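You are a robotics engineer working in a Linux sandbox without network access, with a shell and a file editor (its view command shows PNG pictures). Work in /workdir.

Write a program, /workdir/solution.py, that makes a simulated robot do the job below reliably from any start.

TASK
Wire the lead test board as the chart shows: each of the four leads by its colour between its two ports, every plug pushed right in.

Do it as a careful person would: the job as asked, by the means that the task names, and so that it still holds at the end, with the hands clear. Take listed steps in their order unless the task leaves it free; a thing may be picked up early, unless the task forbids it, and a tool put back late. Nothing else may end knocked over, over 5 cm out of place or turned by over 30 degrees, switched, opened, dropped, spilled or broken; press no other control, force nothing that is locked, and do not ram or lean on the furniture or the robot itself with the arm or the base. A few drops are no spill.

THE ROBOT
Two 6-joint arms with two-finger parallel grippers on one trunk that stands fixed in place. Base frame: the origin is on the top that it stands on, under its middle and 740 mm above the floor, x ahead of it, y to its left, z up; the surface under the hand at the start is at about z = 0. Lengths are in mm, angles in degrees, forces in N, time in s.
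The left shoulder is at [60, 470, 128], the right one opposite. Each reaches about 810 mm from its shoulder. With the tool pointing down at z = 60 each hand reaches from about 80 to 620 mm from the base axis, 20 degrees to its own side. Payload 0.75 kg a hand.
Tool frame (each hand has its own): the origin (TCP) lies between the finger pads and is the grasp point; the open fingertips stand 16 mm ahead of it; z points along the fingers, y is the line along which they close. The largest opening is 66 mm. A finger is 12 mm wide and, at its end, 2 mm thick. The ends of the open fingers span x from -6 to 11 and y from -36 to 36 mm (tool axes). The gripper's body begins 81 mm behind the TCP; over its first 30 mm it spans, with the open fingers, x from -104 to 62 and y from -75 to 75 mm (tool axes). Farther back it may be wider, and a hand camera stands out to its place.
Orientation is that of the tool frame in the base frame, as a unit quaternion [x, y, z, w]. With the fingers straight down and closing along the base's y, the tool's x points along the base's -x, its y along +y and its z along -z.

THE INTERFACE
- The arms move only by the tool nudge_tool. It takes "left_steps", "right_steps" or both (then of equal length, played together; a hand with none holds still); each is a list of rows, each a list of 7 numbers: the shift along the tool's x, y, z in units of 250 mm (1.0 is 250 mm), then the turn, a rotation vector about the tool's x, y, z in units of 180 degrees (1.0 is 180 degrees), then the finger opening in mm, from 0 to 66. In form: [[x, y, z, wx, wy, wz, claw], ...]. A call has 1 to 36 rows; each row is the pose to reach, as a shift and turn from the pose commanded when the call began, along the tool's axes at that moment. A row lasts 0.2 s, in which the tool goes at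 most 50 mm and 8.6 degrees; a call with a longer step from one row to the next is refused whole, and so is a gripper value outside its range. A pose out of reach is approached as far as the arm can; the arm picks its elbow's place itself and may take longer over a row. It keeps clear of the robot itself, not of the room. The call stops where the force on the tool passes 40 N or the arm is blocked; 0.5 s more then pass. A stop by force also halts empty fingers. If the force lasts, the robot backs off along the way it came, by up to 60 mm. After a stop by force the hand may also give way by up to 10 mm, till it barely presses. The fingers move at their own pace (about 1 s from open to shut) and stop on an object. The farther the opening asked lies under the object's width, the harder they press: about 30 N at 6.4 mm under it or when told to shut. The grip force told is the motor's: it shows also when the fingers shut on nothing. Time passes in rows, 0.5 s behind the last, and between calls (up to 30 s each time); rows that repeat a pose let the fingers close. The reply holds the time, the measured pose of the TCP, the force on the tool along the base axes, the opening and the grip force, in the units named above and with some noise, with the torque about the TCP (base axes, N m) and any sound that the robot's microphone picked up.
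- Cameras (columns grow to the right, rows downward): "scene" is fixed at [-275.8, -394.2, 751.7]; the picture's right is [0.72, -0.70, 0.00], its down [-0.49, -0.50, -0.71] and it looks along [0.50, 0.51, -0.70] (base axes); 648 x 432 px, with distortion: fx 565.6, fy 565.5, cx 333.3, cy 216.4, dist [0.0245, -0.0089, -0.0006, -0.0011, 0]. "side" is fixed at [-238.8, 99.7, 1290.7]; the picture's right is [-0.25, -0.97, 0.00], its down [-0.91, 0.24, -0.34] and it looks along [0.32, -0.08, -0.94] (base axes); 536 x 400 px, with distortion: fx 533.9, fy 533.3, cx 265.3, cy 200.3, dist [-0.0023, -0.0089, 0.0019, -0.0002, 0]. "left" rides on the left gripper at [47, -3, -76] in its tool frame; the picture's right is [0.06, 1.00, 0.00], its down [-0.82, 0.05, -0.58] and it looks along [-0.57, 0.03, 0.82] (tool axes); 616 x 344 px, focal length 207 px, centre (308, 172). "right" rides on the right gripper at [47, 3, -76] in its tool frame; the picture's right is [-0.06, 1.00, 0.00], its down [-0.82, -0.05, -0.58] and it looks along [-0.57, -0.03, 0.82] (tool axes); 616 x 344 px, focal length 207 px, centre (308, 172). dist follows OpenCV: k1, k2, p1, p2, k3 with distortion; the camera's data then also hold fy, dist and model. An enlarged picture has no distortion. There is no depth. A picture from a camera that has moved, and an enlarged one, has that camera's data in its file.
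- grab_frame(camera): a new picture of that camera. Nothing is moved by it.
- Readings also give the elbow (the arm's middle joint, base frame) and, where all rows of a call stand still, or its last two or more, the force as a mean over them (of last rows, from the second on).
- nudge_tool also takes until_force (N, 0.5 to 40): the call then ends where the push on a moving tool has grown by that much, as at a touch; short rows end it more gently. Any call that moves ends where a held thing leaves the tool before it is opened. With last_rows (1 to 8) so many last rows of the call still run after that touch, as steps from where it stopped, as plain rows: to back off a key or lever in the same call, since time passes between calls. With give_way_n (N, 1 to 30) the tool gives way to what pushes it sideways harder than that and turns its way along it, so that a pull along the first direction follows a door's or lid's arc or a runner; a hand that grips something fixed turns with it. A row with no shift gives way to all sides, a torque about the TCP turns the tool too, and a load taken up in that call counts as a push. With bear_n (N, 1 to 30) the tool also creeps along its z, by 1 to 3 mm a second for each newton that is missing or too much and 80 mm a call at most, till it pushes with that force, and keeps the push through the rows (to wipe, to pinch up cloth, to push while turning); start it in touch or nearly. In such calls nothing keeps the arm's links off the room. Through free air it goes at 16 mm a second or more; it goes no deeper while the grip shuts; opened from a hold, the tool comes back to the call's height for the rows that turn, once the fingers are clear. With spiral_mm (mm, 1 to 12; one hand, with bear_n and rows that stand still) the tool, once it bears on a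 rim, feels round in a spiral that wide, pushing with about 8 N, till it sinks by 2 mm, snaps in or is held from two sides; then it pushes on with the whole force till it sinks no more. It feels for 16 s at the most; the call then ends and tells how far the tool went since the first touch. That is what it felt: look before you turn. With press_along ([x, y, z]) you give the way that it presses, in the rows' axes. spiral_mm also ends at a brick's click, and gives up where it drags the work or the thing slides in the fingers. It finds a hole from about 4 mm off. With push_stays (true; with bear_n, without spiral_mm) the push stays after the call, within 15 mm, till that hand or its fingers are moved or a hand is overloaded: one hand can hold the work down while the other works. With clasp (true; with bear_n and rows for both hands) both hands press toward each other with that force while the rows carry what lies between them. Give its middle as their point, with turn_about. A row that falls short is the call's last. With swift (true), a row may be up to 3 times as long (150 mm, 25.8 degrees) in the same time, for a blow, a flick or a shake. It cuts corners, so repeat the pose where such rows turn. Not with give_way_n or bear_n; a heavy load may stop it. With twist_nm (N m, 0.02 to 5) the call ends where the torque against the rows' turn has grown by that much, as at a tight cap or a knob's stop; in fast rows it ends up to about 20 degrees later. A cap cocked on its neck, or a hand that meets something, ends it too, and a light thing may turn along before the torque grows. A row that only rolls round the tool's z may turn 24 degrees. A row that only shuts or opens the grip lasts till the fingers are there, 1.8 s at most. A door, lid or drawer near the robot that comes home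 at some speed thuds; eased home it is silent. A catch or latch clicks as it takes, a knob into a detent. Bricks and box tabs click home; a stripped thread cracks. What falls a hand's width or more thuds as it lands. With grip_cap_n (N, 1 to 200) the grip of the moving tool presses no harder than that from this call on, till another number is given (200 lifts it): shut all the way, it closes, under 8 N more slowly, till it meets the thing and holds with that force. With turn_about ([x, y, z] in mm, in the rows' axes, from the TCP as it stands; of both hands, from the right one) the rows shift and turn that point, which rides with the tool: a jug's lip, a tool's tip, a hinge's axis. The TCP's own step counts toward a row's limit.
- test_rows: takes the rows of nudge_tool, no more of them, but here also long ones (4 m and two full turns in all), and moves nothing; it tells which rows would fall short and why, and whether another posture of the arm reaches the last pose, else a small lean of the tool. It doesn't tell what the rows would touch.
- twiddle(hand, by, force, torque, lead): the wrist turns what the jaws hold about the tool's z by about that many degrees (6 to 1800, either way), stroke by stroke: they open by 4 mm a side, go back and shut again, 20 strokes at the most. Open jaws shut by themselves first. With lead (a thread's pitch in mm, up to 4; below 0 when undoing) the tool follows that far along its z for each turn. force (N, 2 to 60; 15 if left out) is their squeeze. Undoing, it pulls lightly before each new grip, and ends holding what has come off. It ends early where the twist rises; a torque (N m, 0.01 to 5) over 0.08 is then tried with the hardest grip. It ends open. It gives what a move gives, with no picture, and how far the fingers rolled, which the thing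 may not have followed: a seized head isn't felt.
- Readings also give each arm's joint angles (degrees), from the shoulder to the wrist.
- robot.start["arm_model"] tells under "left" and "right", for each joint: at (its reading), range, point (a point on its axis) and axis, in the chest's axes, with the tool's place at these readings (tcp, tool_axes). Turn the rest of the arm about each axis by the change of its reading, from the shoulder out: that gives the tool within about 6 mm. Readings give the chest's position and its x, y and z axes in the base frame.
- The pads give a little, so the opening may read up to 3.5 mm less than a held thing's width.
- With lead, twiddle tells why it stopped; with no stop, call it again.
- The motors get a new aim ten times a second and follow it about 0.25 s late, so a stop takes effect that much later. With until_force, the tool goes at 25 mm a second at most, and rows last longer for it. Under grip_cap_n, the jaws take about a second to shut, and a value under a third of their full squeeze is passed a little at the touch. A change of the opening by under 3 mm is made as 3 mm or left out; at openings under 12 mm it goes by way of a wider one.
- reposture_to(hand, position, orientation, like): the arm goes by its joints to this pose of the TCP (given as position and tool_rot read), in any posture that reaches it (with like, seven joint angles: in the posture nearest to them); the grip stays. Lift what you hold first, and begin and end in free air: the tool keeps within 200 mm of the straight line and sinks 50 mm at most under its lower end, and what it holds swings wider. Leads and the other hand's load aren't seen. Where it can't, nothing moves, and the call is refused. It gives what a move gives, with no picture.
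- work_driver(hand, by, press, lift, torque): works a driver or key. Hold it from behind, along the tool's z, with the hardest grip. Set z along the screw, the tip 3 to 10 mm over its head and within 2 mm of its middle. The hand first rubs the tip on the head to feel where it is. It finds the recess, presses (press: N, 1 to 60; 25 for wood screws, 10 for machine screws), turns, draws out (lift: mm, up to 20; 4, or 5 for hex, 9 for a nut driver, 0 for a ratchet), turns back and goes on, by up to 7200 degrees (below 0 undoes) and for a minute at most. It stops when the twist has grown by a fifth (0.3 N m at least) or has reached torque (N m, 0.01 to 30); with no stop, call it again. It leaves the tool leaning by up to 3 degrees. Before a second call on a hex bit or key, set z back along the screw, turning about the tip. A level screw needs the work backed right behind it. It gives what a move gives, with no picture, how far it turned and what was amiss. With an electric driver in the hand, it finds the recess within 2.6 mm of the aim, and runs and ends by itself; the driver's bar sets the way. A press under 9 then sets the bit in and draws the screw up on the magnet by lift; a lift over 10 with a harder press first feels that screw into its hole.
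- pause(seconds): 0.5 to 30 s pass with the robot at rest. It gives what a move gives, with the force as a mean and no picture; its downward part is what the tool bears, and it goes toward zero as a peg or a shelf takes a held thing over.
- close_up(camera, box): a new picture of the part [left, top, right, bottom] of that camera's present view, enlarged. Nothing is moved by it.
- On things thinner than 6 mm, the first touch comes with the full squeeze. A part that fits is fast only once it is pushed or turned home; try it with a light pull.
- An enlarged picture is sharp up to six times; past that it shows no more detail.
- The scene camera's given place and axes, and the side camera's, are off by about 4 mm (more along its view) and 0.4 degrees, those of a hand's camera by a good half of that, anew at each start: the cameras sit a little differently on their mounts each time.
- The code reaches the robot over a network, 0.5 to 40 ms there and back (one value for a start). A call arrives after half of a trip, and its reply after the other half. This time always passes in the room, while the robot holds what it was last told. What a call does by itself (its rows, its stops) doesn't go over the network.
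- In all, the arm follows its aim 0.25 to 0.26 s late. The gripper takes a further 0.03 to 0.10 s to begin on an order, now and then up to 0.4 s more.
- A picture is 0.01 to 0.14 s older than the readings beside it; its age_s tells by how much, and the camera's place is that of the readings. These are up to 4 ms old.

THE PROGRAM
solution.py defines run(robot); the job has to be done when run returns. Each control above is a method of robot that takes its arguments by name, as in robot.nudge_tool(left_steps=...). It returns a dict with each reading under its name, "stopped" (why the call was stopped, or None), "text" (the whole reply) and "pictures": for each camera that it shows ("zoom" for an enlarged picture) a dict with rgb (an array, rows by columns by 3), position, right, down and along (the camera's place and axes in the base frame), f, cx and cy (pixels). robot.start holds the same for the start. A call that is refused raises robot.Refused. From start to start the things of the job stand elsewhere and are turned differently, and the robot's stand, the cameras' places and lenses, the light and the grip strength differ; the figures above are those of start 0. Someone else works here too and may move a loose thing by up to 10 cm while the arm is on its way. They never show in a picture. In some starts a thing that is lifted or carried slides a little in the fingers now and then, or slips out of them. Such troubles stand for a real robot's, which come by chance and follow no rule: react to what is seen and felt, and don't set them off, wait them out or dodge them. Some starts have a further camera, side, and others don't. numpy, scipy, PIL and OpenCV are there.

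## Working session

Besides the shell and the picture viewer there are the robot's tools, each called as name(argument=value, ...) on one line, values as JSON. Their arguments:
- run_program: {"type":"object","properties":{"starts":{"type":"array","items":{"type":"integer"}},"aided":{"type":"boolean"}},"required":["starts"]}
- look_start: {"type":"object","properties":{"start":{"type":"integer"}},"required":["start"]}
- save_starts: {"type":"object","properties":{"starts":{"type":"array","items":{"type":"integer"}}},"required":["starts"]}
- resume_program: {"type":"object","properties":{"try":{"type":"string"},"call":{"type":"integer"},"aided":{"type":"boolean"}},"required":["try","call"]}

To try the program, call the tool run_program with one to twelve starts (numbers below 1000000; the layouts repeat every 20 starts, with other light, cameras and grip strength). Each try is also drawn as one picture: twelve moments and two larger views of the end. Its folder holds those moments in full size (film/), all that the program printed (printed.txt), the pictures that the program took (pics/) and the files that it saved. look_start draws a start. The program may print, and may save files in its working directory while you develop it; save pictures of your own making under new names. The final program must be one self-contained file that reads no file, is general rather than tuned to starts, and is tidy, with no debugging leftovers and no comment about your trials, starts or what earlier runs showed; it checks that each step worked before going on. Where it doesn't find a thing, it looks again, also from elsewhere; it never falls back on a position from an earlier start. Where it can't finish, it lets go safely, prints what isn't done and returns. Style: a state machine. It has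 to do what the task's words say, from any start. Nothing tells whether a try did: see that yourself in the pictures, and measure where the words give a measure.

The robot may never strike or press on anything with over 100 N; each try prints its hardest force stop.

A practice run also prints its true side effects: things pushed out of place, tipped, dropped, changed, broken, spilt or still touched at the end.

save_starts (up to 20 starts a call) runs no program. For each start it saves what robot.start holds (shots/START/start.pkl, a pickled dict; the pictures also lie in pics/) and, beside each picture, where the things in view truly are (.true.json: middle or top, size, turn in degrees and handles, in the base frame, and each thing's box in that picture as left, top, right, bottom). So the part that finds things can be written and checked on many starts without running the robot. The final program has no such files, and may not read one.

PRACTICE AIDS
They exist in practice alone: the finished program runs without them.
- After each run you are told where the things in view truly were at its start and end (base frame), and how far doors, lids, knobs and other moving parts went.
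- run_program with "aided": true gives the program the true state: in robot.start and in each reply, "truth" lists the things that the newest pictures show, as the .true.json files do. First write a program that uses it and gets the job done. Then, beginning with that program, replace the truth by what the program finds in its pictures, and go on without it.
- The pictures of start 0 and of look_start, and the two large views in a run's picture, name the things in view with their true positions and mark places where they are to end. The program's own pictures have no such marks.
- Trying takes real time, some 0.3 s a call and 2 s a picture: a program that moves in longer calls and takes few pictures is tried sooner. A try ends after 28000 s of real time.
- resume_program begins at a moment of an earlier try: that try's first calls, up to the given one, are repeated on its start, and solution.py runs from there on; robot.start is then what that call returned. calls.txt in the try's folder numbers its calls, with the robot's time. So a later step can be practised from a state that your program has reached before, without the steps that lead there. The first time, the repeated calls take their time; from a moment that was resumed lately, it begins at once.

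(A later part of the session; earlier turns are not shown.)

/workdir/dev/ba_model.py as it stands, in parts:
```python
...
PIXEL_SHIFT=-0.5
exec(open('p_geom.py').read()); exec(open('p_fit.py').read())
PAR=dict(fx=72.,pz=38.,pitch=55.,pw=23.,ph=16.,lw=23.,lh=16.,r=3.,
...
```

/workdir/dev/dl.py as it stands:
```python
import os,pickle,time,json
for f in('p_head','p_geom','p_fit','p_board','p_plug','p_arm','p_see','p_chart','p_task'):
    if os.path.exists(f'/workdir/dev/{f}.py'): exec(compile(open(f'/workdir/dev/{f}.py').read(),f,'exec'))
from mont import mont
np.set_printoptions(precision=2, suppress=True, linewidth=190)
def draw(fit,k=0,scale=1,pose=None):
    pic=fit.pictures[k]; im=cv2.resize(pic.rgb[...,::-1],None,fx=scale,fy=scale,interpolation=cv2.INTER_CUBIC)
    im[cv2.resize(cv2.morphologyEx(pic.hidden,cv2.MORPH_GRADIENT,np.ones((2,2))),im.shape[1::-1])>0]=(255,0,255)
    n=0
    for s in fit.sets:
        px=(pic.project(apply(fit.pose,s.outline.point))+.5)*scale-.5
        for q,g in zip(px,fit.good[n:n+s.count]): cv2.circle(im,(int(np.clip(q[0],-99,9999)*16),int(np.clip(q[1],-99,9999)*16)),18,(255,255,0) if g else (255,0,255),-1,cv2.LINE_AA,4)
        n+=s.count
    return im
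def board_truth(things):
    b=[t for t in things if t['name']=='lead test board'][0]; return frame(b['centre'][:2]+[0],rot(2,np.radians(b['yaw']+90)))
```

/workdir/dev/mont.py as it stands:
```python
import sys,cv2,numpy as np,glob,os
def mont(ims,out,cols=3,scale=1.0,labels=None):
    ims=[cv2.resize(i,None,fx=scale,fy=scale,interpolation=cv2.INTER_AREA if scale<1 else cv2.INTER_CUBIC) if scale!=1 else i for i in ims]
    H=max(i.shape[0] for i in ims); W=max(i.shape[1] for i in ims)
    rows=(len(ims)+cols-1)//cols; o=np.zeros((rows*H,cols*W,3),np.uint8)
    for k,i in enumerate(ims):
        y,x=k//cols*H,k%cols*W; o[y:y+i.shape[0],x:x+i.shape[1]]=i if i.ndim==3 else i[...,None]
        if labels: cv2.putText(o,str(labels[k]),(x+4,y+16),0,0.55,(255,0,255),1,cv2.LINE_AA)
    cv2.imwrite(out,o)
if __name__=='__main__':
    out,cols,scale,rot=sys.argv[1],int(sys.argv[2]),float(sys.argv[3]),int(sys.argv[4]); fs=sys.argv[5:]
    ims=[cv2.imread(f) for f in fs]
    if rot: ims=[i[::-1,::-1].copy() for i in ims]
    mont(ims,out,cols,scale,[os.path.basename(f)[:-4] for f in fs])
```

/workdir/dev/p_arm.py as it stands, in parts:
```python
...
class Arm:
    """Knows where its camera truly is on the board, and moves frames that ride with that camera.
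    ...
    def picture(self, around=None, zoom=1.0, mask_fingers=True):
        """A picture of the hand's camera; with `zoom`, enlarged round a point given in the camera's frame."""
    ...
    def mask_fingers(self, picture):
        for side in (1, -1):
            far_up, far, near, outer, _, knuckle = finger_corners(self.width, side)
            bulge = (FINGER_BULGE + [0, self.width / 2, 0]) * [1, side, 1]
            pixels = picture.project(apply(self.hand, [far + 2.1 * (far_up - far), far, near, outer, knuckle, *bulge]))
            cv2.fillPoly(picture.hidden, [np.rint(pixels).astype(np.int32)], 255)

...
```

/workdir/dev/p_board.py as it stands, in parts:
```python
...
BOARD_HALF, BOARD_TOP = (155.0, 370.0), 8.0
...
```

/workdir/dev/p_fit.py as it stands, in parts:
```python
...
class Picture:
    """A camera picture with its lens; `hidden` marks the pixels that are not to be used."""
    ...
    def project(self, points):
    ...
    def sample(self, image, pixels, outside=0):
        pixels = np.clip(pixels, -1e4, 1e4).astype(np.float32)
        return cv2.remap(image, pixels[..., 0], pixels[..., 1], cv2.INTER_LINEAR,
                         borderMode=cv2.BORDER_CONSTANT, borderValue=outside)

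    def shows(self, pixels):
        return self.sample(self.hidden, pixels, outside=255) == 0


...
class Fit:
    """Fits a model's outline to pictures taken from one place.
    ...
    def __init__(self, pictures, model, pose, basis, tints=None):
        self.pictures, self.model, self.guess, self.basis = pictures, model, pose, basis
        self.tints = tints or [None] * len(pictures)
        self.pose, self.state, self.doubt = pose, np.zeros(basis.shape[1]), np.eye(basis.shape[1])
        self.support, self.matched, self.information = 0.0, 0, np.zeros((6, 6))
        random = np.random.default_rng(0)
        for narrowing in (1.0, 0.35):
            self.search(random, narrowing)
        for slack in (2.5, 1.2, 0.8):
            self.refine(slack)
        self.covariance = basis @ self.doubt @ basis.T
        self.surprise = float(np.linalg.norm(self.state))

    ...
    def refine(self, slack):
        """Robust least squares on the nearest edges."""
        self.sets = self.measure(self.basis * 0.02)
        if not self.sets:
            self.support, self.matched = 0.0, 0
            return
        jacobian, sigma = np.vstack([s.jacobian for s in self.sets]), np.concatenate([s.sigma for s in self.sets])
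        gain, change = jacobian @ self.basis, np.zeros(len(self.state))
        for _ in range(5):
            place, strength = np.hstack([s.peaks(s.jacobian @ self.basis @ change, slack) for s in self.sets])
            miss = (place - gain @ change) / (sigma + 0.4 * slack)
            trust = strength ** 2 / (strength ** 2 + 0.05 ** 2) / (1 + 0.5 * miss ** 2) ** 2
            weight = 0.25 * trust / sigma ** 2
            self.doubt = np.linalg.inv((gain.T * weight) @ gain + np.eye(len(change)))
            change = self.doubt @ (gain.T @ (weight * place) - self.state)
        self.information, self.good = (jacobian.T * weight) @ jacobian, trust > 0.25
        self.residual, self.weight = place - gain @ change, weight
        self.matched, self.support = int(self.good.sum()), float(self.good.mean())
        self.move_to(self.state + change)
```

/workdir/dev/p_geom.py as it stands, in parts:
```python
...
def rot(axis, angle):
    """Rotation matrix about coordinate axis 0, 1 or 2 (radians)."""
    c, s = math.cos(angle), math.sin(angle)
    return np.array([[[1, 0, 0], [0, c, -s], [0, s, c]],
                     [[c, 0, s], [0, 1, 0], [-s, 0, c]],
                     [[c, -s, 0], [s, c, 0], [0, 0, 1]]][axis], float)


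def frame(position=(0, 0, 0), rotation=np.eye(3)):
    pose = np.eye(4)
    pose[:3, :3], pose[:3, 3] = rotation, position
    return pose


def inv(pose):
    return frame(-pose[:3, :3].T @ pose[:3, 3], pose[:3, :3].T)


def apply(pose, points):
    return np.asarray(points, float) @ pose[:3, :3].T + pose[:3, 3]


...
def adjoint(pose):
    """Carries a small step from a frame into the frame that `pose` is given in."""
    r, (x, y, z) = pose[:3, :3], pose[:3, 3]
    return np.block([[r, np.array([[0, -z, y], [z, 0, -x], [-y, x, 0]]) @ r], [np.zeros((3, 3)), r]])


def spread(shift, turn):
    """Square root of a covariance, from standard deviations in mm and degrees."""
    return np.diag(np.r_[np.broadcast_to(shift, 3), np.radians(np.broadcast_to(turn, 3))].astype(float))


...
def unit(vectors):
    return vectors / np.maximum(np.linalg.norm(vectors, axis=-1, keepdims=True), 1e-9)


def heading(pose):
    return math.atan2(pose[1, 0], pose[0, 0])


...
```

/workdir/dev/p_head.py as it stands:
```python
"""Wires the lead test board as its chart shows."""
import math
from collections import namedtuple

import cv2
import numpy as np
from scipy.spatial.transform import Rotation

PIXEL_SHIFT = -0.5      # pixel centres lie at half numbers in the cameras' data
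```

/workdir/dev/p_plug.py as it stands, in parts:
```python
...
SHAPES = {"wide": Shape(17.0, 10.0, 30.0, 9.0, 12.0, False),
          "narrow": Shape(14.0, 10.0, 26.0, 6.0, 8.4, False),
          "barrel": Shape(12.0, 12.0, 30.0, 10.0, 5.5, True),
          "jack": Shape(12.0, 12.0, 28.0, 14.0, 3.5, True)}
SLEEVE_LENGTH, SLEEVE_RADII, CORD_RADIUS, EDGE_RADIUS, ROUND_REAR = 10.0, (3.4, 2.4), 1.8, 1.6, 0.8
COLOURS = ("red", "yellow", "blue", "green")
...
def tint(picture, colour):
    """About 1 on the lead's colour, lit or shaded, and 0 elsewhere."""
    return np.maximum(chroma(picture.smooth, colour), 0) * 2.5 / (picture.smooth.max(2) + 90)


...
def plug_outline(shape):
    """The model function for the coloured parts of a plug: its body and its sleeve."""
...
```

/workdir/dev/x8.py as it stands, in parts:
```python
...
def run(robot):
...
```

run_program(starts=[19,0], aided=true)

```text
start 19: the program ran to its end; ended at 232 s after 224 calls; force stops 0; side effects: none; picture: runs/014_start19/film.png
truly, at the start (base frame, mm): red lead middle [188.0, -216.0, 10.0]; red wide plug middle [165.0, -73.0, 13.0], turned 0.0 degrees; red narrow plug middle [209.0, -71.0, 13.0], turned 0.0 degrees; yellow lead middle [185.0, 213.0, 10.0]; yellow wide plug middle [164.0, 69.0, 13.0], turned -180.0 degrees; yellow barrel plug middle [208.0, 69.0, 14.0], turned -180.0 degrees; blue lead middle [281.0, 213.0, 10.0]; blue wide plug middle [260.0, 69.0, 13.0], turned -180.0 degrees; blue narrow plug middle [304.0, 69.0, 13.0], turned -180.0 degrees; green lead middle [284.0, -215.0, 10.0]; green jack plug middle [261.0, -68.0, 14.0], turned 0.0 degrees; green jack plug middle [305.0, -68.0, 14.0], turned 0.0 degrees; lead test board middle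 [294.0, -1.0, 69.0], turned -90.0 degrees; wiring chart middle [593.0, 2.0, 133.0], turned -89.0 degrees; blue polishing cloth middle [359.0, 524.0, 18.0], its own corners [[299.0, 597.0, 9.0], [337.0, 515.0, 1.0], [346.0, 469.0, 4.0], [412.0, 604.0, 1.0]], 26% lying open
truly, at the end (base frame, mm): red lead middle [188.0, -216.0, 10.0]; red wide plug middle [165.0, -73.0, 13.0], turned 0.0 degrees; red narrow plug middle [209.0, -72.0, 13.0], turned 0.0 degrees; yellow lead middle [241.0, 96.0, 18.0]; yellow wide plug middle [158.0, 65.0, 13.0], turned -157.0 degrees; yellow barrel plug middle [350.0, -54.0, 40.0], turned -90.0 degrees; blue lead middle [281.0, 213.0, 10.0]; blue wide plug middle [260.0, 69.0, 13.0], turned -179.0 degrees; blue narrow plug middle [304.0, 69.0, 13.0], turned -180.0 degrees; green lead middle [283.0, -239.0, 22.0]; green jack plug middle [353.0, -108.0, 40.0], turned -89.0 degrees; green jack plug middle [354.0, -273.0, 40.0], turned -90.0 degrees; lead test board middle [295.0, -1.0, 69.0], turned -90.0 degrees; blue polishing cloth middle [359.0, 524.0, 18.0], its own corners [[299.0, 597.0, 9.0], [337.0, 515.0, 1.0], [346.0, 469.0, 4.0], [412.0, 604.0, 1.0]], 26% lying open; purple t-shirt middle [418.0, -568.0, 44.0], its own corners (two of the hem, then the upper outer ends) [[512.0, -560.0, 4.0], [408.0, -587.0, 2.0], [499.0, -439.0, 12.0], [487.0, -627.0, 1.0]], the middle of its top edge [308.0, -536.0, 4.0], 12% lying open; wiring chart middle [593.0, 2.0, 133.0], turned -89.0 degrees

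start 0: the program ran to its end; ended at 241 s after 237 calls; force stops 0; side effects: none; picture: runs/014_start0/film.png
truly, at the start (base frame, mm): red lead middle [155.0, -214.0, 10.0]; red wide plug middle [124.0, -73.0, 13.0], turned 4.0 degrees; red narrow plug middle [168.0, -69.0, 13.0], turned 3.0 degrees; yellow lead middle [129.0, 213.0, 10.0]; yellow wide plug middle [116.0, 68.0, 13.0], turned -176.0 degrees; yellow barrel plug middle [160.0, 71.0, 14.0], turned -176.0 degrees; blue lead middle [225.0, 218.0, 10.0]; blue wide plug middle [212.0, 74.0, 13.0], turned -176.0 degrees; blue narrow plug middle [256.0, 76.0, 13.0], turned -177.0 degrees; green lead middle [251.0, -208.0, 10.0]; green jack plug middle [220.0, -63.0, 14.0], turned 4.0 degrees; green jack plug middle [264.0, -61.0, 14.0], turned 4.0 degrees; lead test board middle [250.0, 6.0, 69.0], turned -86.0 degrees; wiring chart middle [544.0, 55.0, 133.0], turned -91.0 degrees; blue polishing cloth middle [309.0, 524.0, 18.0], its own corners [[249.0, 597.0, 9.0], [287.0, 515.0, 1.0], [296.0, 469.0, 4.0], [362.0, 604.0, 1.0]], 26% lying open
truly, at the end (base frame, mm): red lead middle [155.0, -214.0, 10.0]; red wide plug middle [125.0, -73.0, 13.0], turned 3.0 degrees; red narrow plug middle [169.0, -69.0, 13.0], turned 4.0 degrees; yellow lead middle [183.0, 99.0, 18.0]; yellow wide plug middle [111.0, 64.0, 13.0], turned -155.0 degrees; yellow barrel plug middle [308.0, -44.0, 40.0], turned -86.0 degrees; blue lead middle [225.0, 218.0, 10.0]; blue wide plug middle [212.0, 74.0, 13.0], turned -177.0 degrees; blue narrow plug middle [256.0, 76.0, 13.0], turned -176.0 degrees; green lead middle [254.0, -236.0, 22.0]; green jack plug middle [315.0, -98.0, 40.0],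 turned -86.0 degrees; green jack plug middle [325.0, -262.0, 40.0], turned -87.0 degrees; lead test board middle [250.0, 5.0, 69.0], turned -86.0 degrees; blue polishing cloth middle [309.0, 524.0, 18.0], its own corners [[249.0, 597.0, 9.0], [287.0, 515.0, 1.0], [296.0, 469.0, 4.0], [362.0, 604.0, 1.0]], 26% lying open; purple t-shirt middle [368.0, -568.0, 44.0], its own corners (two of the hem, then the upper outer ends) [[462.0, -560.0, 4.0], [358.0, -587.0, 2.0], [449.0, -439.0, 12.0], [437.0, -627.0, 1.0]], the middle of its top edge [258.0, -536.0, 4.0], 12% lying open; wiring chart middle [544.0, 55.0, 133.0], turned -91.0 degrees
```

```bash
cd /workdir/runs; for s in 19 0; do grep -E 'trial|far|dry|near|touch|push|relax|hold rest|robot' 014_start$s/log.txt | cut -c1-150; done
```

```text
[42] hold rest [ 0.19 -1.29 -1.57] [ 0.05  0.2  -0.15] [-4.3  3.6 24.4]
[44] far tip [-19.87   1.29   0.62] [ 0.3  -0.21 -1.14] model [-19.4    1.15   0.36] 80 0.85 F [-2.1 -0.9  1. ] slip [-0.2   0.14 -0.28]
[46] dry [-4.9   0.13 -0.12]
[48] dry [-5.09 -1.65 -0.67]
[50] dry [-5.17 -1.78 -1.51]
[52] dry [-4.72 -1.21 -0.62]
[54] near tip [-4.48 -1.47  0.19] [-0.13 -0.25 -0.55] model [-4.48 -1.42 -0.22] 89 0.90 F [-8.  -5.   1.1] slip [-0.21  0.19 -0.43]
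[54] --- trial green SPEAKER AUX 0 [0. 0.]
[58] touch tip [2.32 1.19 0.33] [-0.3   0.01  0.32] model [1.74 0.68 0.19] 87 0.96 F [-8.8 -7.5  0.4] slip [-0.21  0.21 -0.51]
[61] push6 tip [4.02 0.18 0.16] [-0.37  0.11  0.47] model [ 3.55 -0.13  0.06] 83 0.94 F [-8.5 -5.5  0.6] slip [-0.24  0.24 -0.54]
[64] push9 tip [8.39 0.31 0.28] [-0.33 -0.42 -0.01] model [ 7.96 -0.19  0.08] 94 0.94 F [-12.   -5.3  -2.2] slip [-0.25  0.33 -0.68]
[67] push12 tip [10.49  0.32  0.23] [-0.3  -0.1   0.34] model [10.01 -0.13  0.1 ] 106 0.95 F [-19.4  -7.6  -1.5] slip [-0.28  0.34 -0.7 ]
[68]   robot:  ['heard: snap']
[70] push15 tip [15.22  0.2  -0.09] [-0.2   0.22  0.39] model [14.81  0.    0.17] 115 0.89 F [-16.9  -6.   -4.7] slip [-0.36  0.18 -0.29]
[73] relax tip [15.17  0.19 -0.22] [-0.27  0.31  0.18] model [14.85  0.15  0.08] 113 0.88 F [ 9.4  5.1 -3.5] slip [-0.35  0.08 -0.1 ]
[107] hold rest [ 1.19  1.09 -1.55] [-0.09  0.05 -0.08] [-4.5  7.4 30.5]
[109] far tip [-17.68   1.51   0.99] [ 0.05 -0.51 -0.27] model [-17.68   1.56   0.88] 122 0.89 F [-2.1 -3.   1.6] slip [-0.13  0.1  -0.2 ]
[111] dry [-3.76 -0.28 -0.09]
[113] dry [-4.25 -1.25  0.09]
[115] dry [-3.46  0.87 -0.16]
[117] dry [-3.98 -1.03  0.4 ]
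[119] near tip [-3.96 -1.34 -0.  ] [-0.03  0.07 -0.17] model [-3.98 -1.2   0.18] 117 0.85 F [-5.5 -8.2 -0.4] slip [-0.17  0.08 -0.12]
[119] --- trial green PHONE DOCK AUDIO 0 [0. 0.]
[123] touch tip [ 2.08 -1.46  0.12] [ 0.11 -0.22  0.24] model [ 1.93 -1.44  0.31] 113 0.81 F [-6.5 -7.3 -0.5] slip [-0.18  0.15 -0.25]
[126] push6 tip [ 3.33 -0.66 -0.52] [ 0.04 -0.33  0.42] model [ 3.58 -0.42 -0.51] 113 0.86 F [-9.1 -6.5 -1.1] slip [-0.18  0.15 -0.27]
[129] push9 tip [ 7.65 -0.14 -0.51] [-0.11 -0.3   0.89] model [ 7.83 -0.28 -0.21] 126 0.88 F [-10.6  -5.5  -4.3] slip [-0.21  0.17 -0.24]
[132] push12 tip [10.52 -0.19 -0.42] [ 0.   -0.48  0.52] model [10.43 -0.3  -0.13] 135 0.89 F [-16.7  -9.1  -3. ] slip [-0.2   0.23 -0.39]
[135] push15 tip [11.41 -0.1  -0.41] [-0.05 -0.35  0.63] model [11.44 -0.26 -0.19] 141 0.93 F [-22.2  -9.3  -2.8] slip [-0.24  0.26 -0.36]
[136]   robot:  ['heard: snap']
[138] push17.5 tip [15.51 -0.11 -0.4 ] [ 0.22 -0.41  0.39] model [15.5  -0.4  -0.18] 144 0.88 F [-22.1  -5.9  -2.1] slip [-0.26  0.26 -0.34]
[141] relax tip [15.54 -0.1  -0.46] [ 0.09 -0.31  0.01] model [15.5  -0.22 -0.5 ] 143 0.87 F [-1.3 -6.3 -2. ] slip [-0.27  0.27 -0.35]
[174] hold rest [ 1.12  0.49 -0.27] [-0.3   0.16 -0.22] [ 2.6  0.4 24.6]
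[176] far tip [-20.87  -0.46   2.4 ] [-0.2  -0.08  0.03] model [-20.86  -0.4    2.31] 154 0.92 F [-4.3  9.9 -0.3] slip [-0.02  0.07 -0.2 ]
[178] dry [-4.64 -0.34 -0.39]
[180] dry [-4.58 -0.81  0.2 ]
[182] dry [-3.18 -0.22  2.44]
[184] dry [-3.24 -1.89  2.23]
[186] near tip [-3.42 -1.94  2.09] [-0.55 -0.63  0.07] model [-3.3  -1.93  2.18] 143 0.92 F [-6.5 16.3 -1.7] slip [ 0.05  0.08 -0.4 ]
[186] --- trial yellow PHONE DOCK POWER 0 [0. 0.]
[190] touch tip [1.32 2.71 2.08] [0.22 0.14 0.29] model [1.44 2.5  2.15] 144 0.89 F [-11.5  17.6  -0.5] slip [-0.03  0.21 -0.51]
[191] --- trial yellow PHONE DOCK POWER 1 [-1.62 -1.25]
[195] touch tip [ 1.62  0.4  -0.29] [ 0.15 -0.72 -0.35] model [ 1.92  0.31 -0.49] 140 0.95 F [-8.  14.7 -1.6] slip [-0.14  0.48 -1.22]
[198] push6 tip [ 3.4   0.36 -0.19] [ 0.15 -0.4  -0.36] model [ 3.51  0.13 -0.33] 142 0.94 F [-11.9  11.5  -1.3] slip [-0.18  0.57 -1.35]
[201] push9 tip [ 5.02  0.35 -0.07] [ 0.12 -0.23 -0.17] model [5.27 0.14 0.04] 148 0.96 F [-15.6  14.6  -2.4] slip [-0.2   0.65 -1.47]
[204] push12 tip [ 5.71  0.29 -0.04] [ 0.2  -0.2  -0.06] model [ 5.96  0.01 -0.02] 153 0.94 F [-19.   14.9  -2.8] slip [-0.19  0.65 -1.46]
[207] push15 tip [6.68 0.1  0.01] [ 0.23 -0.22  0.11] model [7.01 0.03 0.3 ] 152 0.90 F [-18.1   1.3  -4. ] slip [-0.27  0.62 -1.35]
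[208]   robot:  ['heard: snap']
[210] push17.5 tip [10.65  0.25 -0.27] [-0.14  0.78 -0.31] model [10.77 -0.14 -0.1 ] 154 0.91 F [ -8.6 -24.5  -0.9] slip [-0.34  0.04 -0.14]
[213] relax tip [10.72  0.33 -0.21] [-0.22 -0.05 -0.48] model [10.97  0.08 -0.13] 156 0.93 F [ 11.7 -24.6  -1.5] slip [-0.3   0.03 -0.1 ]
[42] hold rest [-0.06  0.65 -1.51] [-0.06  0.02 -0.19] [-4.2  8.8 24.5]
[44] far tip [-23.73  -3.33  -0.73] [-0.17 -0.02 -1.11] model [-23.25  -3.4   -1.04] 63 0.91 F [-1.6 -1.   1.6] slip [-0.21  0.18 -0.23]
[46] dry [-4.09 -0.49 -0.22]
[48] dry [-5.09 -0.41 -0.18]
[50] dry [-5.59 -1.19  0.61]
[52] dry [-4.49 -0.97  0.25]
[54] near tip [-4.35 -1.45  0.86] [-0.11  0.22 -0.24] model [-4.32 -1.3   0.54] 80 0.87 F [-6.2 -6.1  0.3] slip [-0.3   0.25 -0.23]
[54] --- trial green SPEAKER AUX 0 [0. 0.]
[58] touch tip [ 1.44 -1.07  1.17] [-0.12 -0.29  0.03] model [ 1.55 -0.79  0.68] 78 0.91 F [-9.1 -4.2 -0.2] slip [-0.29  0.26 -0.3 ]
[59] --- trial green SPEAKER AUX 1 [ 0.64 -0.7 ]
[63] touch tip [ 0.71 -1.46  1.57] [ 0.04 -0.08 -0.34] model [ 0.85 -1.27  1.03] 77 0.92 F [-7.  -6.9 -0.4] slip [-0.3   0.26 -0.3 ]
[64] --- trial green SPEAKER AUX 2 [ 1.52 -1.64]
[68] touch tip [ 2.07 -0.6  -0.38] [-0.29 -0.29  0.01] model [ 1.92 -0.37 -0.63] 75 0.94 F [-8.6 -5.5  1.7] slip [-0.33  0.28 -0.33]
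[71] push6 tip [ 2.95 -0.06  0.71] [-0.12 -0.12  0.17] model [3.14 0.05 0.04] 77 0.93 F [-8.4  0.9 -6.8] slip [-0.34  0.36 -0.53]
[74] push9 tip [6.75 0.18 0.45] [0.13 0.67 0.42] model [6.64 0.33 0.25] 86 0.97 F [-11.6  -3.6  -3.2] slip [-0.28 -0.09  0.43]
[77] push12 tip [9.5  0.26 0.51] [0.08 0.55 0.01] model [9.68 0.17 0.54] 98 0.93 F [-9.3  1.8  0.9] slip [-0.31 -0.39  1.19]
[80] push15 tip [13.16  0.23  0.32] [-0.02  0.28 -0.03] model [12.99  0.48  0.16] 106 0.91 F [-13.9  -0.2  -0.6] slip [-0.4  -0.56  1.67]
[81]   robot:  ['heard: snap']
[83] push17.5 tip [14.72  0.13 -0.02] [0.12 0.85 0.16] model [14.61  0.36  0.12] 103 0.92 F [-27.8  -5.9   0.5] slip [-0.49 -0.93  2.55]
[86] relax tip [14.84  0.14  0.18] [-0.13 -0.27  0.43] model [14.79 -0.21  0.3 ] 105 0.91 F [11.3  9.5 -3.5] slip [-0.55 -0.89  2.43]
[121] hold rest [ 0.75 -0.83 -1.57] [ 0.23 -0.04 -0.2 ] [-5.5  3.9 25.8]
[123] far tip [-16.99   0.44   3.34] [ 0.15 -0.33  0.2 ] model [-16.98   0.46   3.31] 111 0.81 F [-2.7 -4.1  2.2] slip [-0.27  0.21 -0.14]
[125] dry [-1.93  1.17 -0.47]
[127] dry [-4.42  0.57  0.61]
[129] dry [-5.44 -0.17  0.81]
[131] dry [-4.4   1.63  1.62]
[133] near tip [-4.43  1.64  1.15] [ 0.04 -0.29 -0.17] model [-4.43  1.63  1.36] 108 0.86 F [-5.2 -9.8  0.2] slip [-0.3   0.21 -0.08]
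[133] --- trial green PHONE DOCK AUDIO 0 [0. 0.]
[137] touch tip [ 1.02 -1.94  1.69] [-0.17 -0.21  0.01] model [ 0.83 -1.6   1.59] 104 0.85 F [ -8.9 -11.3  -0.5] slip [-0.31  0.26 -0.2 ]
[138] --- trial green PHONE DOCK AUDIO 1 [ 1.16 -1.01]
[142] touch tip [ 3.28  0.09 -0.43] [ 0.09 -0.41 -0.37] model [ 3.18  0.23 -0.31] 97 0.89 F [ -6.7 -11.4  -0.5] slip [-0.34  0.29 -0.25]
[145] push6 tip [ 4.41 -0.05 -0.18] [-0.04 -0.23  0.25] model [ 4.14  0.31 -0.05] 99 0.87 F [-10.4  -5.3  -6.6] slip [-0.35  0.3  -0.24]
[148] push9 tip [ 8.68  0.05 -0.24] [0.07 0.1  0.3 ] model [ 8.67  0.61 -0.06] 113 0.89 F [-11.6  -7.9  -3.1] slip [-0.32  0.06  0.27]
[151] push12 tip [10.75 -0.01 -0.2 ] [-0.06 -0.26 -0.3 ] model [10.87  0.66 -0.09] 119 0.88 F [-19.  -12.6  -1.7] slip [-0.32  0.09  0.2 ]
[154] push15 tip [12.97  0.05 -0.25] [-0.18  0.12  0.28] model [12.82  0.8  -0.3 ] 129 0.87 F [-15.5   1.4  -9. ] slip [-0.35 -0.18  0.75]
[155]   robot:  ['heard: snap']
[157] push17.5 tip [15.32 -0.09 -0.42] [ 0.29  0.21 -0.23] model [15.19  0.74 -0.56] 132 0.90 F [-17.2   5.2   2.5] slip [-0.4  -0.4   1.32]
[160] relax tip [15.24 -0.03 -0.24] [ 0.03 -0.27  0.05] model [15.14  0.3  -0.32] 130 0.87 F [ 8.5 11.7 -7.3] slip [-0.43 -0.36  1.25]
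[195] hold rest [-0.    1.16 -0.32] [-0.19 -0.06  0.24] [-4.4 -2.  27.9]
[197] far tip [-19.82   0.2    1.95] [-0.34 -0.04  0.57] model [-19.82   0.26   1.9 ] 150 0.95 F [-1.6  6.2  1.5] slip [ 0.07  0.11 -0.39]
[199] dry [-3.76 -0.38  1.28]
[201] dry [-3.34  1.38 -1.02]
[203] dry [-3.15  0.01 -0.06]
[205] dry [-3.28  0.8  -0.29]
[207] near tip [-3.75  0.79 -0.14] [ 0.06 -0.07  0.13] model [-3.56  0.82 -0.17] 138 0.94 F [-4.5 13.8 -0.4] slip [ 0.01  0.18 -0.49]
[207] --- trial yellow PHONE DOCK POWER 0 [0. 0.]
[211] touch tip [1.95 0.26 0.04] [-0.02  0.4  -0.17] model [1.99 0.16 0.3 ] 133 0.92 F [-5.9  6.8  0.9] slip [ 0.05  0.1  -0.32]
[214] push6 tip [3.71 0.19 0.03] [-0.09 -0.02  0.3 ] model [3.72 0.26 0.03] 140 0.93 F [-13.1  17.1   0.2] slip [ 0.02  0.14 -0.33]
[217] push9 tip [5.44 0.19 0.09] [ 0.21 -0.03  0.33] model [5.48 0.21 0.06] 143 0.93 F [-16.   19.3   0.6] slip [ 0.    0.18 -0.41]
[220] push12 tip [6.41 0.15 0.06] [ 0.11 -0.24  0.3 ] model [6.66 0.45 0.22] 145 0.92 F [ -8.6 -16.7  -0.2] slip [ 0.05  0.16 -0.54]
[221]   robot:  ['heard: snap']
[223] push15 tip [10.53  0.05 -0.14] [-0.09  0.25 -0.36] model [10.84  0.29 -0.01] 144 0.92 F [-11.4 -13.9  -4.1] slip [ 0.02 -0.07 -0.06]
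[226] relax tip [10.51  0.22 -0.17] [0.25 0.19 0.42] model [10.5   0.26 -0.09] 149 0.92 F [-5.1 16.8 -2.4] slip [-0.02 -0.03  0.01]
```

```bash
cd /workdir/runs/014_start0; ls film pics | tr '\n' ' ' | cut -c1-900; python - <<'E'
import cv2
im=cv2.imread('film.png'); print(im.shape); H=im.shape[0]
cv2.imwrite('/workdir/v/a.png',im[int(H*.55):])
E
```

```text
film: 00_0s.png 01_19s.png 02_39s.png 03_51s.png 04_68s.png 05_84s.png 06_105s.png 07_128s.png 08_151s.png 09_169s.png 10_204s.png 11_241s.png  pics: 000_left.json 000_left.png 000_right.json 000_right.png 000_scene.json 000_scene.png 000_side.json 000_side.png 001_zoom.json 001_zoom.png 004_left.json 004_left.png 006_left.json 006_left.png 008_left.json 008_left.png 011_left.json 011_left.png 013_zoom.json 013_zoom.png 015_right.json 015_right.png 018_right.json 018_right.png 020_right.json 020_right.png 023_right.json 023_right.png 027_right.json 027_right.png 028_zoom.json 028_zoom.png 031_right.json 031_right.png 032_zoom.json 032_zoom.png 035_zoom.json 035_zoom.png 038_zoom.json 038_zoom.png 040_zoom.json 040_zoom.png 044_left.json 044_left.png 052_zoom.json 052_zoom.png 053_right.json 053_right.png 064_zoom.json 064_zoom.png 065_right.json 065_right.png 068_zoom.json 068_zoom.png 0
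(1000, 1280, 3)
```

View /workdir/v/a.png

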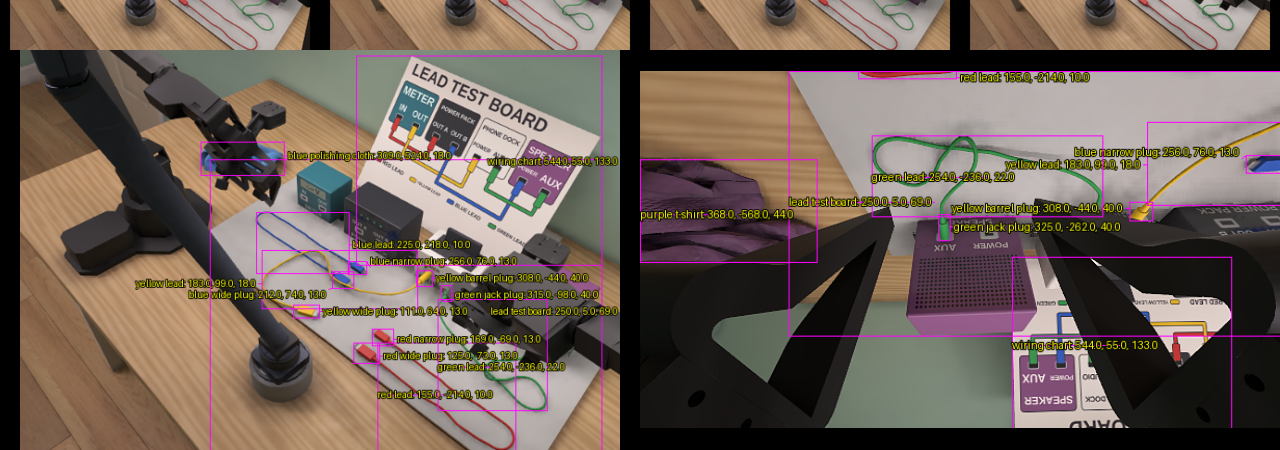

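```bash
cd /workdir/dev; grep -m1 -o "the force on the tool passed its limit at 40 N (the readings are from after.*" ../runs/013_start19/log.txt | cut -c1-600
cat > p_see.py <<'E'
# ---------------------------------------------------------------- finding plugs

Plug = namedtuple("Plug", "colour kind pose")
PLAN = np.mgrid[-270:75, -430:430].astype(np.float32)      # x and y of a map of the ground, 1 mm a cell


def hide_plug(picture, shape, pose):
    """Keeps a plug, given in the camera's frame, out of further fits."""
    for ends, width, height in (((-shape.body - SLEEVE_LENGTH, 0), shape.width, shape.height + 0.5),
                                ((0, shape.tip), shape.tip_width + 0.6, 5.0)):
        corners = apply(pose, [[x, y * width / 2, z * height / 2] for x in ends for y in (-1, 1) for z in (-1, 1)])
        if corners[:, 2].min() > 15:
            cv2.fillConvexPoly(picture.hidden, cv2.convexHull(picture.project(corners).astype(np.int32)), 255)


def plan_view(picture, camera, image, height):
    """`image` laid out on the map at this height; 0 where the picture doesn't show the place."""
    seen = apply(inv(camera), np.stack([*PLAN, np.full_like(PLAN[0], height)], -1))
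    pixels = picture.project(seen)
    return picture.sample(image, pixels) * (seen[..., 2] > 20) * picture.shows(pixels)


def thick_patches(mask, radius):
    """The cells of each patch of the mask that a disc of this radius fits round."""
    core = cv2.distanceTransform(mask.astype(np.uint8), cv2.DIST_L2, 5) > radius
    count, labels, stats, _ = cv2.connectedComponentsWithStats(core.astype(np.uint8))
    return [np.argwhere(labels[y:y + h, x:x + w] == label) + (y, x) for label, (x, y, w, h, _) in enumerate(stats) if label]


def lying_pose(shape, x, y, yaw):
    """A plug that lies flat, with the middle of its body at x, y."""
    ground = BOARD_TOP if abs(x) < BOARD_HALF[0] and abs(y) < BOARD_HALF[1] else 0
    return frame((x, y, ground + shape.height / 2), rot(2, yaw)) @ frame((shape.body / 2, 0, 0))


def middle(plug):
    return apply(plug.pose, [-SHAPES[plug.kind].body / 2, 0, 0])


def body_spread(shape, pose, shift, turn):
    """A spread about the middle of the plug's body, along its axes, as steps in the frame that `pose` is given in."""
    return adjoint(pose @ frame((-shape.body / 2, 0, 0))) @ spread(shift, turn)


def fit_plug(picture, colour, shape, pose, basis):
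    return Fit([picture], plug_outline(shape), pose, basis, [tint(picture, colour)])


def plug_patches(picture, camera, colour):
    """Places (x, y, heading) where the picture shows something of the lead's colour that is thicker than a cord."""
    level = plan_view(picture, camera, tint(picture, colour), BOARD_TOP + 6)
    places = []
    for cells in thick_patches(level > 0.35, 4.2):
        if 25 < len(cells) < 1100:
            x, y = cells.mean(0) + PLAN[:, 0, 0]
            along = np.linalg.eigh(np.cov(cells.T))[1][:, 1]
            places.append((x, y, math.atan2(along[1], along[0])))
    return places


def identify_plug(picture, camera, colour, kinds, place):
    """Tries each kind of plug, both ways round, at this place; gives the best plug with its fit."""
    trials = []
    for kind in kinds:
        for turn in (0, np.pi):
            shape = SHAPES[kind]
            pose = inv(camera) @ lying_pose(shape, *place[:2], place[2] + turn)
            fit = fit_plug(picture, colour, shape, pose, body_spread(shape, pose, (3, 3, 1), (4, 2, 14)))
            fit = fit_plug(picture, colour, shape, fit.pose, body_spread(shape, fit.pose, (1, 1, 0.3), (1, 1, 4)))
            trials.append((Plug(colour, kind, camera @ fit.pose), fit))
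    return max(trials, key=lambda trial: trial[1].merit)


# ---------------------------------------------------------------- the chart

CHART_ZONE = np.array([[x, y, z] for x, z in ((220, 60), (380, 260)) for y in (-260, 290)], float)


def read_chart(picture, camera):
    """The colours of the row of plug symbols, one for each port from left to right; None if it isn't made out."""
    scale = picture.focal[0] / apply(inv(camera), CHART_ZONE.mean(0))[2]
    for radius in (3.6, 3.1, 4.2, 2.7):
        symbols = [(cells.mean(0)[::-1], colour) for colour in COLOURS
                   for cells in thick_patches(tint(picture, colour) > 0.4, radius * scale)
                   if 12 < len(cells) / scale ** 2 < 400]
        spots = np.array([spot for spot, _ in symbols])
        for first, last in itertools.permutations(spots, 2):
            across = picture.project(apply(inv(camera), CHART_ZONE[[1, 0]]))
            way, length = unit(last - first), np.linalg.norm(last - first)
            if way @ unit(across[1] - across[0]) < 0.9 or not 230 < length / scale < 450:
                continue
            along, aside = (spots - first) @ way, (spots - first) @ [-way[1], way[0]]
            row = [symbols[i][1] for i in np.argsort(along) if abs(aside[i]) < 6 * scale and -1 < along[i] < length + 1]
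            if sorted(row) == sorted(2 * COLOURS):
                return row
    return None


E
sed -i 's/^import math$/import itertools\nimport math/' p_head.py
python - <<'E'
s=open('p_fit.py').read()
s=s.replace("self.support, self.matched, self.information = 0.0, 0, np.zeros((6, 6))","self.support, self.merit, self.matched, self.information = 0.0, 0.0, 0, np.zeros((6, 6))")
s=s.replace("            self.support, self.matched = 0.0, 0\n","            self.support, self.merit, self.matched = 0.0, 0.0, 0\n")
s=s.replace("        self.residual, self.weight = place - gain @ change, weight\n","")
s=s.replace("self.matched, self.support = int(self.good.sum()), float(self.good.mean())","self.matched, self.support, self.merit = int(self.good.sum()), float(self.good.mean()), float(trust.mean())")
open('p_fit.py','w').write(s)
E
cat > t_see.py <<'E'
exec(open('dl.py').read())
import glob,sys
class A: pass
def load(f):
    d=json.load(open(f[:-4]+'.json')); d['rgb']=cv2.imread(f)[...,::-1].copy(); return Picture(d)
KINDS=dict(red=('wide','narrow'),yellow=('wide','barrel'),blue=('wide','narrow'),green=('jack',))
ims=[]
for run in('014_start0','007_start4','014_start19'):
    R='/workdir/runs/'+run+'/'; k=run.split('start')[1]
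    B=board_truth(json.load(open(glob.glob(f'/workdir/shots/{k}/pics/*scene*.true.json')[0]))['things'])
    fs=[f for f in sorted(glob.glob(R+'pics/*.png')) if f.endswith(('left.png','right.png'))][2:10]
    for f in fs:
        p=load(f); side='left' if 'left' in f else 'right'
        a=A(); a.width=66; a.hand=np.array([[-0.059,0.998,0.001,-1.373],[-0.817,-0.048,-0.575,-3.539],[-0.574,-0.035,0.818,89.62],[0,0,0,1]])
        if side=='left': M=np.diag([-1,1,1,1.]); N=np.diag([1,-1,1,1.]); a.hand=M@a.hand@N
        Arm.mask_fingers(a,p)
        ft=Fit([p],board_outline,inv(p.pose)@B,spread(8,3)); ft=Fit([p],board_outline,ft.pose,spread(3,1)); cam=inv(ft.pose)
        im=p.rgb[...,::-1].copy(); t=time.time(); out=[]
        for c in COLOURS:
            for pl in plug_patches(p,cam,c):
                g,fit=identify_plug(p,cam,c,KINDS[c],pl); out.append(f'{c} {g.kind} {g.pose[:3,3].round(1)} {np.degrees(heading(g.pose)):.0f} m{fit.merit:.2f} s{fit.support:.2f} n{fit.matched}')
                for s in fit.sets:
                    for q in p.project(apply(fit.pose,s.outline.point)): cv2.circle(im,(int(q[0]),int(q[1])),1,(255,0,255),-1)
        print(run,os.path.basename(f),round(ft.support,2),round(time.time()-t,1)); [print('    ',o) for o in out]
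        if run=='014_start0': ims.append(im[::-1,::-1].copy())
mont(ims,'../v/a.png',3,1)
E
python t_see.py
```

```text
the force on the tool passed its limit at 40 N (the readings are from after the stop); the commanded pose is now the measured one']
014_start0 004_left.png 0.96 0.6
     blue wide [-32.9  55.   12.3] -88 m0.75 s1.00 n25
     blue narrow [11.7 55.3 12.8] -87 m0.63 s0.89 n16
     green jack [-34.2 -57.   13.9] 89 m0.57 s0.69 n11
     green jack [  9.7 -59.8  14.2] 90 m0.49 s0.71 n12
014_start0 006_left.png 0.95 0.9
     red narrow [-85.5 -79.7  12.2] -87 m0.53 s0.72 n13
     yellow barrel [-86.3  55.6  13. ] -90 m0.78 s0.90 n27
     blue wide [-33.7  55.5  12.6] -90 m0.82 s1.00 n33
     blue narrow [11.  55.7 12.8] -87 m0.66 s0.92 n23
     green jack [-35.3 -56.6  13.5] 94 m0.61 s0.70 n14
014_start0 008_left.png 0.87 1.0
     red wide [-131.6  -87.5   11.4] -92 m0.52 s0.75 n15
     yellow wide [-139.8   59.8   12.9] -169 m0.22 s0.23 n5
     yellow barrel [-86.3  54.   14.4] -90 m0.84 s1.00 n35
     blue wide [-33.   53.1  12. ] -89 m0.75 s0.97 n34
     blue narrow [11.5 54.1 12.6] -88 m0.69 s0.96 n24
     green jack [  9.3 -61.2  14.3] 97 m0.56 s0.71 n12
014_start0 011_left.png 0.97 0.4
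     blue wide [-34.4  54.9  12.8] -89 m0.87 s0.95 n19
     blue narrow [10.8 54.7 12.4] -88 m0.68 s0.93 n26
014_start0 015_right.png 0.86 0.9
     red narrow [-86.2 -55.4  12.6] 90 m0.83 s0.83 n10
     yellow barrel [-85.9  61.6  14.1] -88 m0.68 s0.70 n7
     blue wide [-33.9  56.4  12.8] -92 m0.72 s0.84 n16
     blue narrow [ 9.6 56.6 13.1] -95 m0.62 s0.87 n13
     green jack [-33.6 -55.2  13.6] 89 m0.81 s1.00 n23
     green jack [ 10.4 -55.8  13.8] 89 m0.85 s1.00 n21
014_start0 018_right.png 0.88 0.7
     red narrow [-86.1 -56.1  12.6] 90 m0.67 s0.70 n16
     yellow barrel [-85.7  84.2  13.2] 90 m0.78 s1.00 n16
     blue wide [-34.   54.8  12.6] -92 m0.78 s0.87 n20
     green jack [-33.5 -55.3  13.1] 89 m0.79 s0.97 n30
     green jack [ 10.5 -55.6  13.5] 89 m0.87 s1.00 n27
014_start0 020_right.png 0.91 1.2
     red narrow [-124.8  -66.6   13.4] -44 m0.18 s0.17 n3
     red narrow [-86.4 -54.9  12.4] 90 m0.89 s1.00 n34
     yellow wide [-131.6   86.5   12.1] 91 m0.70 s0.80 n16
     yellow barrel [ 48.2 345.6  14.2] -84 m0.54 s0.64 n7
     blue narrow [ 9.5 57.9 12.7] -95 m0.66 s0.88 n15
     blue narrow [ 72.6 430.9   5.1] 90 m0.09 s0.10 n1
     green jack [-33.6 -54.5  13. ] 89 m0.83 s1.00 n32
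     green jack [ 10.7 -55.   13.3] 89 m0.89 s1.00 n29
014_start0 023_right.png 0.64 0.3
     yellow barrel [  63.4 -179.2   14.4] -88 m0.42 s0.47 n16
     green jack [-25.2 -75.2  13.6] 87 m0.36 s0.44 n16
007_start4 003_left.png 0.98 0.7
     blue wide [-33.   55.   12.3] -89 m0.69 s0.92 n24
     blue narrow [11.7 55.4 12.9] -87 m0.63 s0.78 n14
     blue wide [ 41.7 425.6   4.7] 5 m0.06 s0.06 n1
     green jack [-34.2 -56.4  13.7] 91 m0.65 s0.81 n13
     green jack [  9.7 -56.7  13.8] 90 m0.72 s0.81 n13
007_start4 006_left.png 0.91 0.8
     red narrow [-85.9 -80.6  12.3] -88 m0.61 s0.76 n13
     yellow barrel [-86.4  55.2  13.3] -91 m0.85 s0.90 n18
     blue wide [-33.3  55.1  12. ] -89 m0.80 s1.00 n33
     blue narrow [10.9 55.5 12.9] -87 m0.68 s0.88 n22
     green jack [-34.6 -56.8  13.4] 92 m0.74 s0.95 n19
007_start4 008_left.png 0.89 0.8
     red narrow [-126.4  -57.2   13.6] 56 m0.41 s0.44 n8
     yellow barrel [-86.2  53.8  13.8] -90 m0.89 s1.00 n35
     blue wide [-32.8  53.3  11.7] -88 m0.71 s0.97 n34
     blue narrow [11.4 54.2 12.5] -88 m0.68 s0.89 n25
     green jack [ 12.3 -86.3  13.1] -86 m0.67 s0.88 n15
007_start4 011_left.png 0.95 0.3
     blue narrow [11.1 54.6 12.3] -89 m0.75 s0.96 n27
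007_start4 015_right.png 0.96 0.5
     blue narrow [-32.2  62.   13.5] -87 m0.58 s0.65 n11
     blue narrow [ 9.6 56.1 13. ] -95 m0.56 s0.67 n10
     green jack [-33.4 -54.8  13.6] 89 m0.79 s1.00 n24
     green jack [ 10.8 -55.1  13.6] 89 m0.80 s1.00 n22
007_start4 018_right.png 0.81 0.7
     red narrow [-86.3 -55.6  12.5] 91 m0.81 s0.84 n16
     yellow barrel [-85.8  55.8  13.2] -90 m0.78 s0.95 n20
     blue wide [-32.7  85.5  11.8] 87 m0.62 s0.81 n17
     green jack [-33.4 -55.1  13. ] 89 m0.83 s1.00 n33
     green jack [ 10.7 -55.3  13.3] 89 m0.81 s1.00 n27
007_start4 020_right.png 0.93 0.9
     red narrow [-86.4 -54.6  12.5] 90 m0.90 s1.00 n34
     yellow wide [-130.8   55.6   12.2] -88 m0.57 s0.70 n14
     yellow wide [ 65.6 366.6  14.3] 60 m0.43 s0.50 n6
     blue narrow [12.5 84.  12.6] 83 m0.61 s0.69 n11
     green jack [-33.5 -54.3  12.8] 89 m0.83 s1.00 n32
     green jack [ 10.9 -54.7  13.2] 89 m0.87 s1.00 n29
007_start4 023_right.png 0.62 0.2
     green jack [-10.3 -26.3  12.9] 99 m0.86 s0.97 n28
014_start19 003_left.png 0.94 0.5
     blue wide [-32.7  55.   12.5] -88 m0.67 s0.85 n22
     blue narrow [12.  55.4 12.9] -86 m0.61 s0.67 n12
     green jack [-34.1 -56.8  13.8] 90 m0.64 s0.78 n14
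     green jack [ 11.5 -87.   14.1] -86 m0.48 s0.59 n10
014_start19 006_left.png 0.96 0.8
     red narrow [-85.8 -80.2  12.2] -88 m0.62 s0.79 n15
     yellow barrel [-86.3  55.   12.7] -90 m0.72 s0.85 n29
     blue wide [-33.6  55.4  12.6] -89 m0.74 s0.97 n31
     blue narrow [11.3 55.7 12.8] -87 m0.63 s0.72 n18
     green jack [-34.6 -57.   13.5] 93 m0.59 s0.80 n16
014_start19 008_left.png 0.88 1.0
     red wide [-131.7  -89.2   11.4] -92 m0.59 s0.80 n16
     yellow wide [-139.8   58.1   12.4] -159 m0.16 s0.19 n4
     yellow barrel [-86.4  53.7  13.8] -90 m0.87 s1.00 n35
     blue wide [-33.   53.   11.8] -89 m0.72 s1.00 n35
     blue narrow [11.9 54.1 12.5] -87 m0.63 s0.80 n20
     green jack [ 12.7 -86.8  13.2] -84 m0.53 s0.65 n11
014_start19 011_left.png 0.98 0.4
     blue wide [-34.3  54.8  12.5] -89 m0.85 s0.95 n21
     blue narrow [10.7 55.  12.3] -88 m0.69 s0.92 n24
014_start19 015_right.png 0.94 0.7
     red narrow [-86.  -54.5  12.6] 90 m0.80 s0.93 n13
     blue wide [-32.4  86.4  12.2] 88 m0.65 s0.84 n16
     blue narrow [ 9.8 56.2 13. ] -95 m0.60 s0.80 n12
     green jack [-33.3 -54.7  13.6] 89 m0.78 s0.96 n22
     green jack [ 10.8 -55.   13.6] 89 m0.80 s1.00 n21
014_start19 018_right.png 0.91 0.7
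     red narrow [-85.9 -55.5  11.9] 90 m0.84 s0.94 n33
     yellow barrel [-86.2  85.1  13.7] 90 m0.87 s0.94 n17
     blue wide [-34.2  55.6  12.6] -92 m0.70 s0.87 n20
     green jack [-33.5 -55.4  13.1] 89 m0.83 s0.97 n28
     green jack [ 10.8 -55.4  13.3] 89 m0.84 s1.00 n27
014_start19 020_right.png 0.93 1.1
     red wide [-131.   -86.3   13. ] -90 m0.68 s0.75 n15
     red narrow [-86.5 -54.6  12.6] 90 m0.91 s1.00 n34
     yellow wide [-129.8   38.8   12.4] -87 m0.37 s0.50 n11
     yellow wide [ 38.6 351.7  14.1] 174 m0.33 s0.44 n7
     blue narrow [12.2 84.2 12.5] 84 m0.66 s0.88 n14
     green jack [-33.5 -54.3  13. ] 89 m0.84 s1.00 n31
     green jack [ 11.  -54.7  13.1] 88 m0.87 s1.00 n29
014_start19 023_right.png 0.95 0.3
     green jack [-33.7 -54.   14.1] 90 m0.80 s0.95 n19
     green jack [ 11.7 -53.8  12.9] 88 m0.84 s1.00 n29
```

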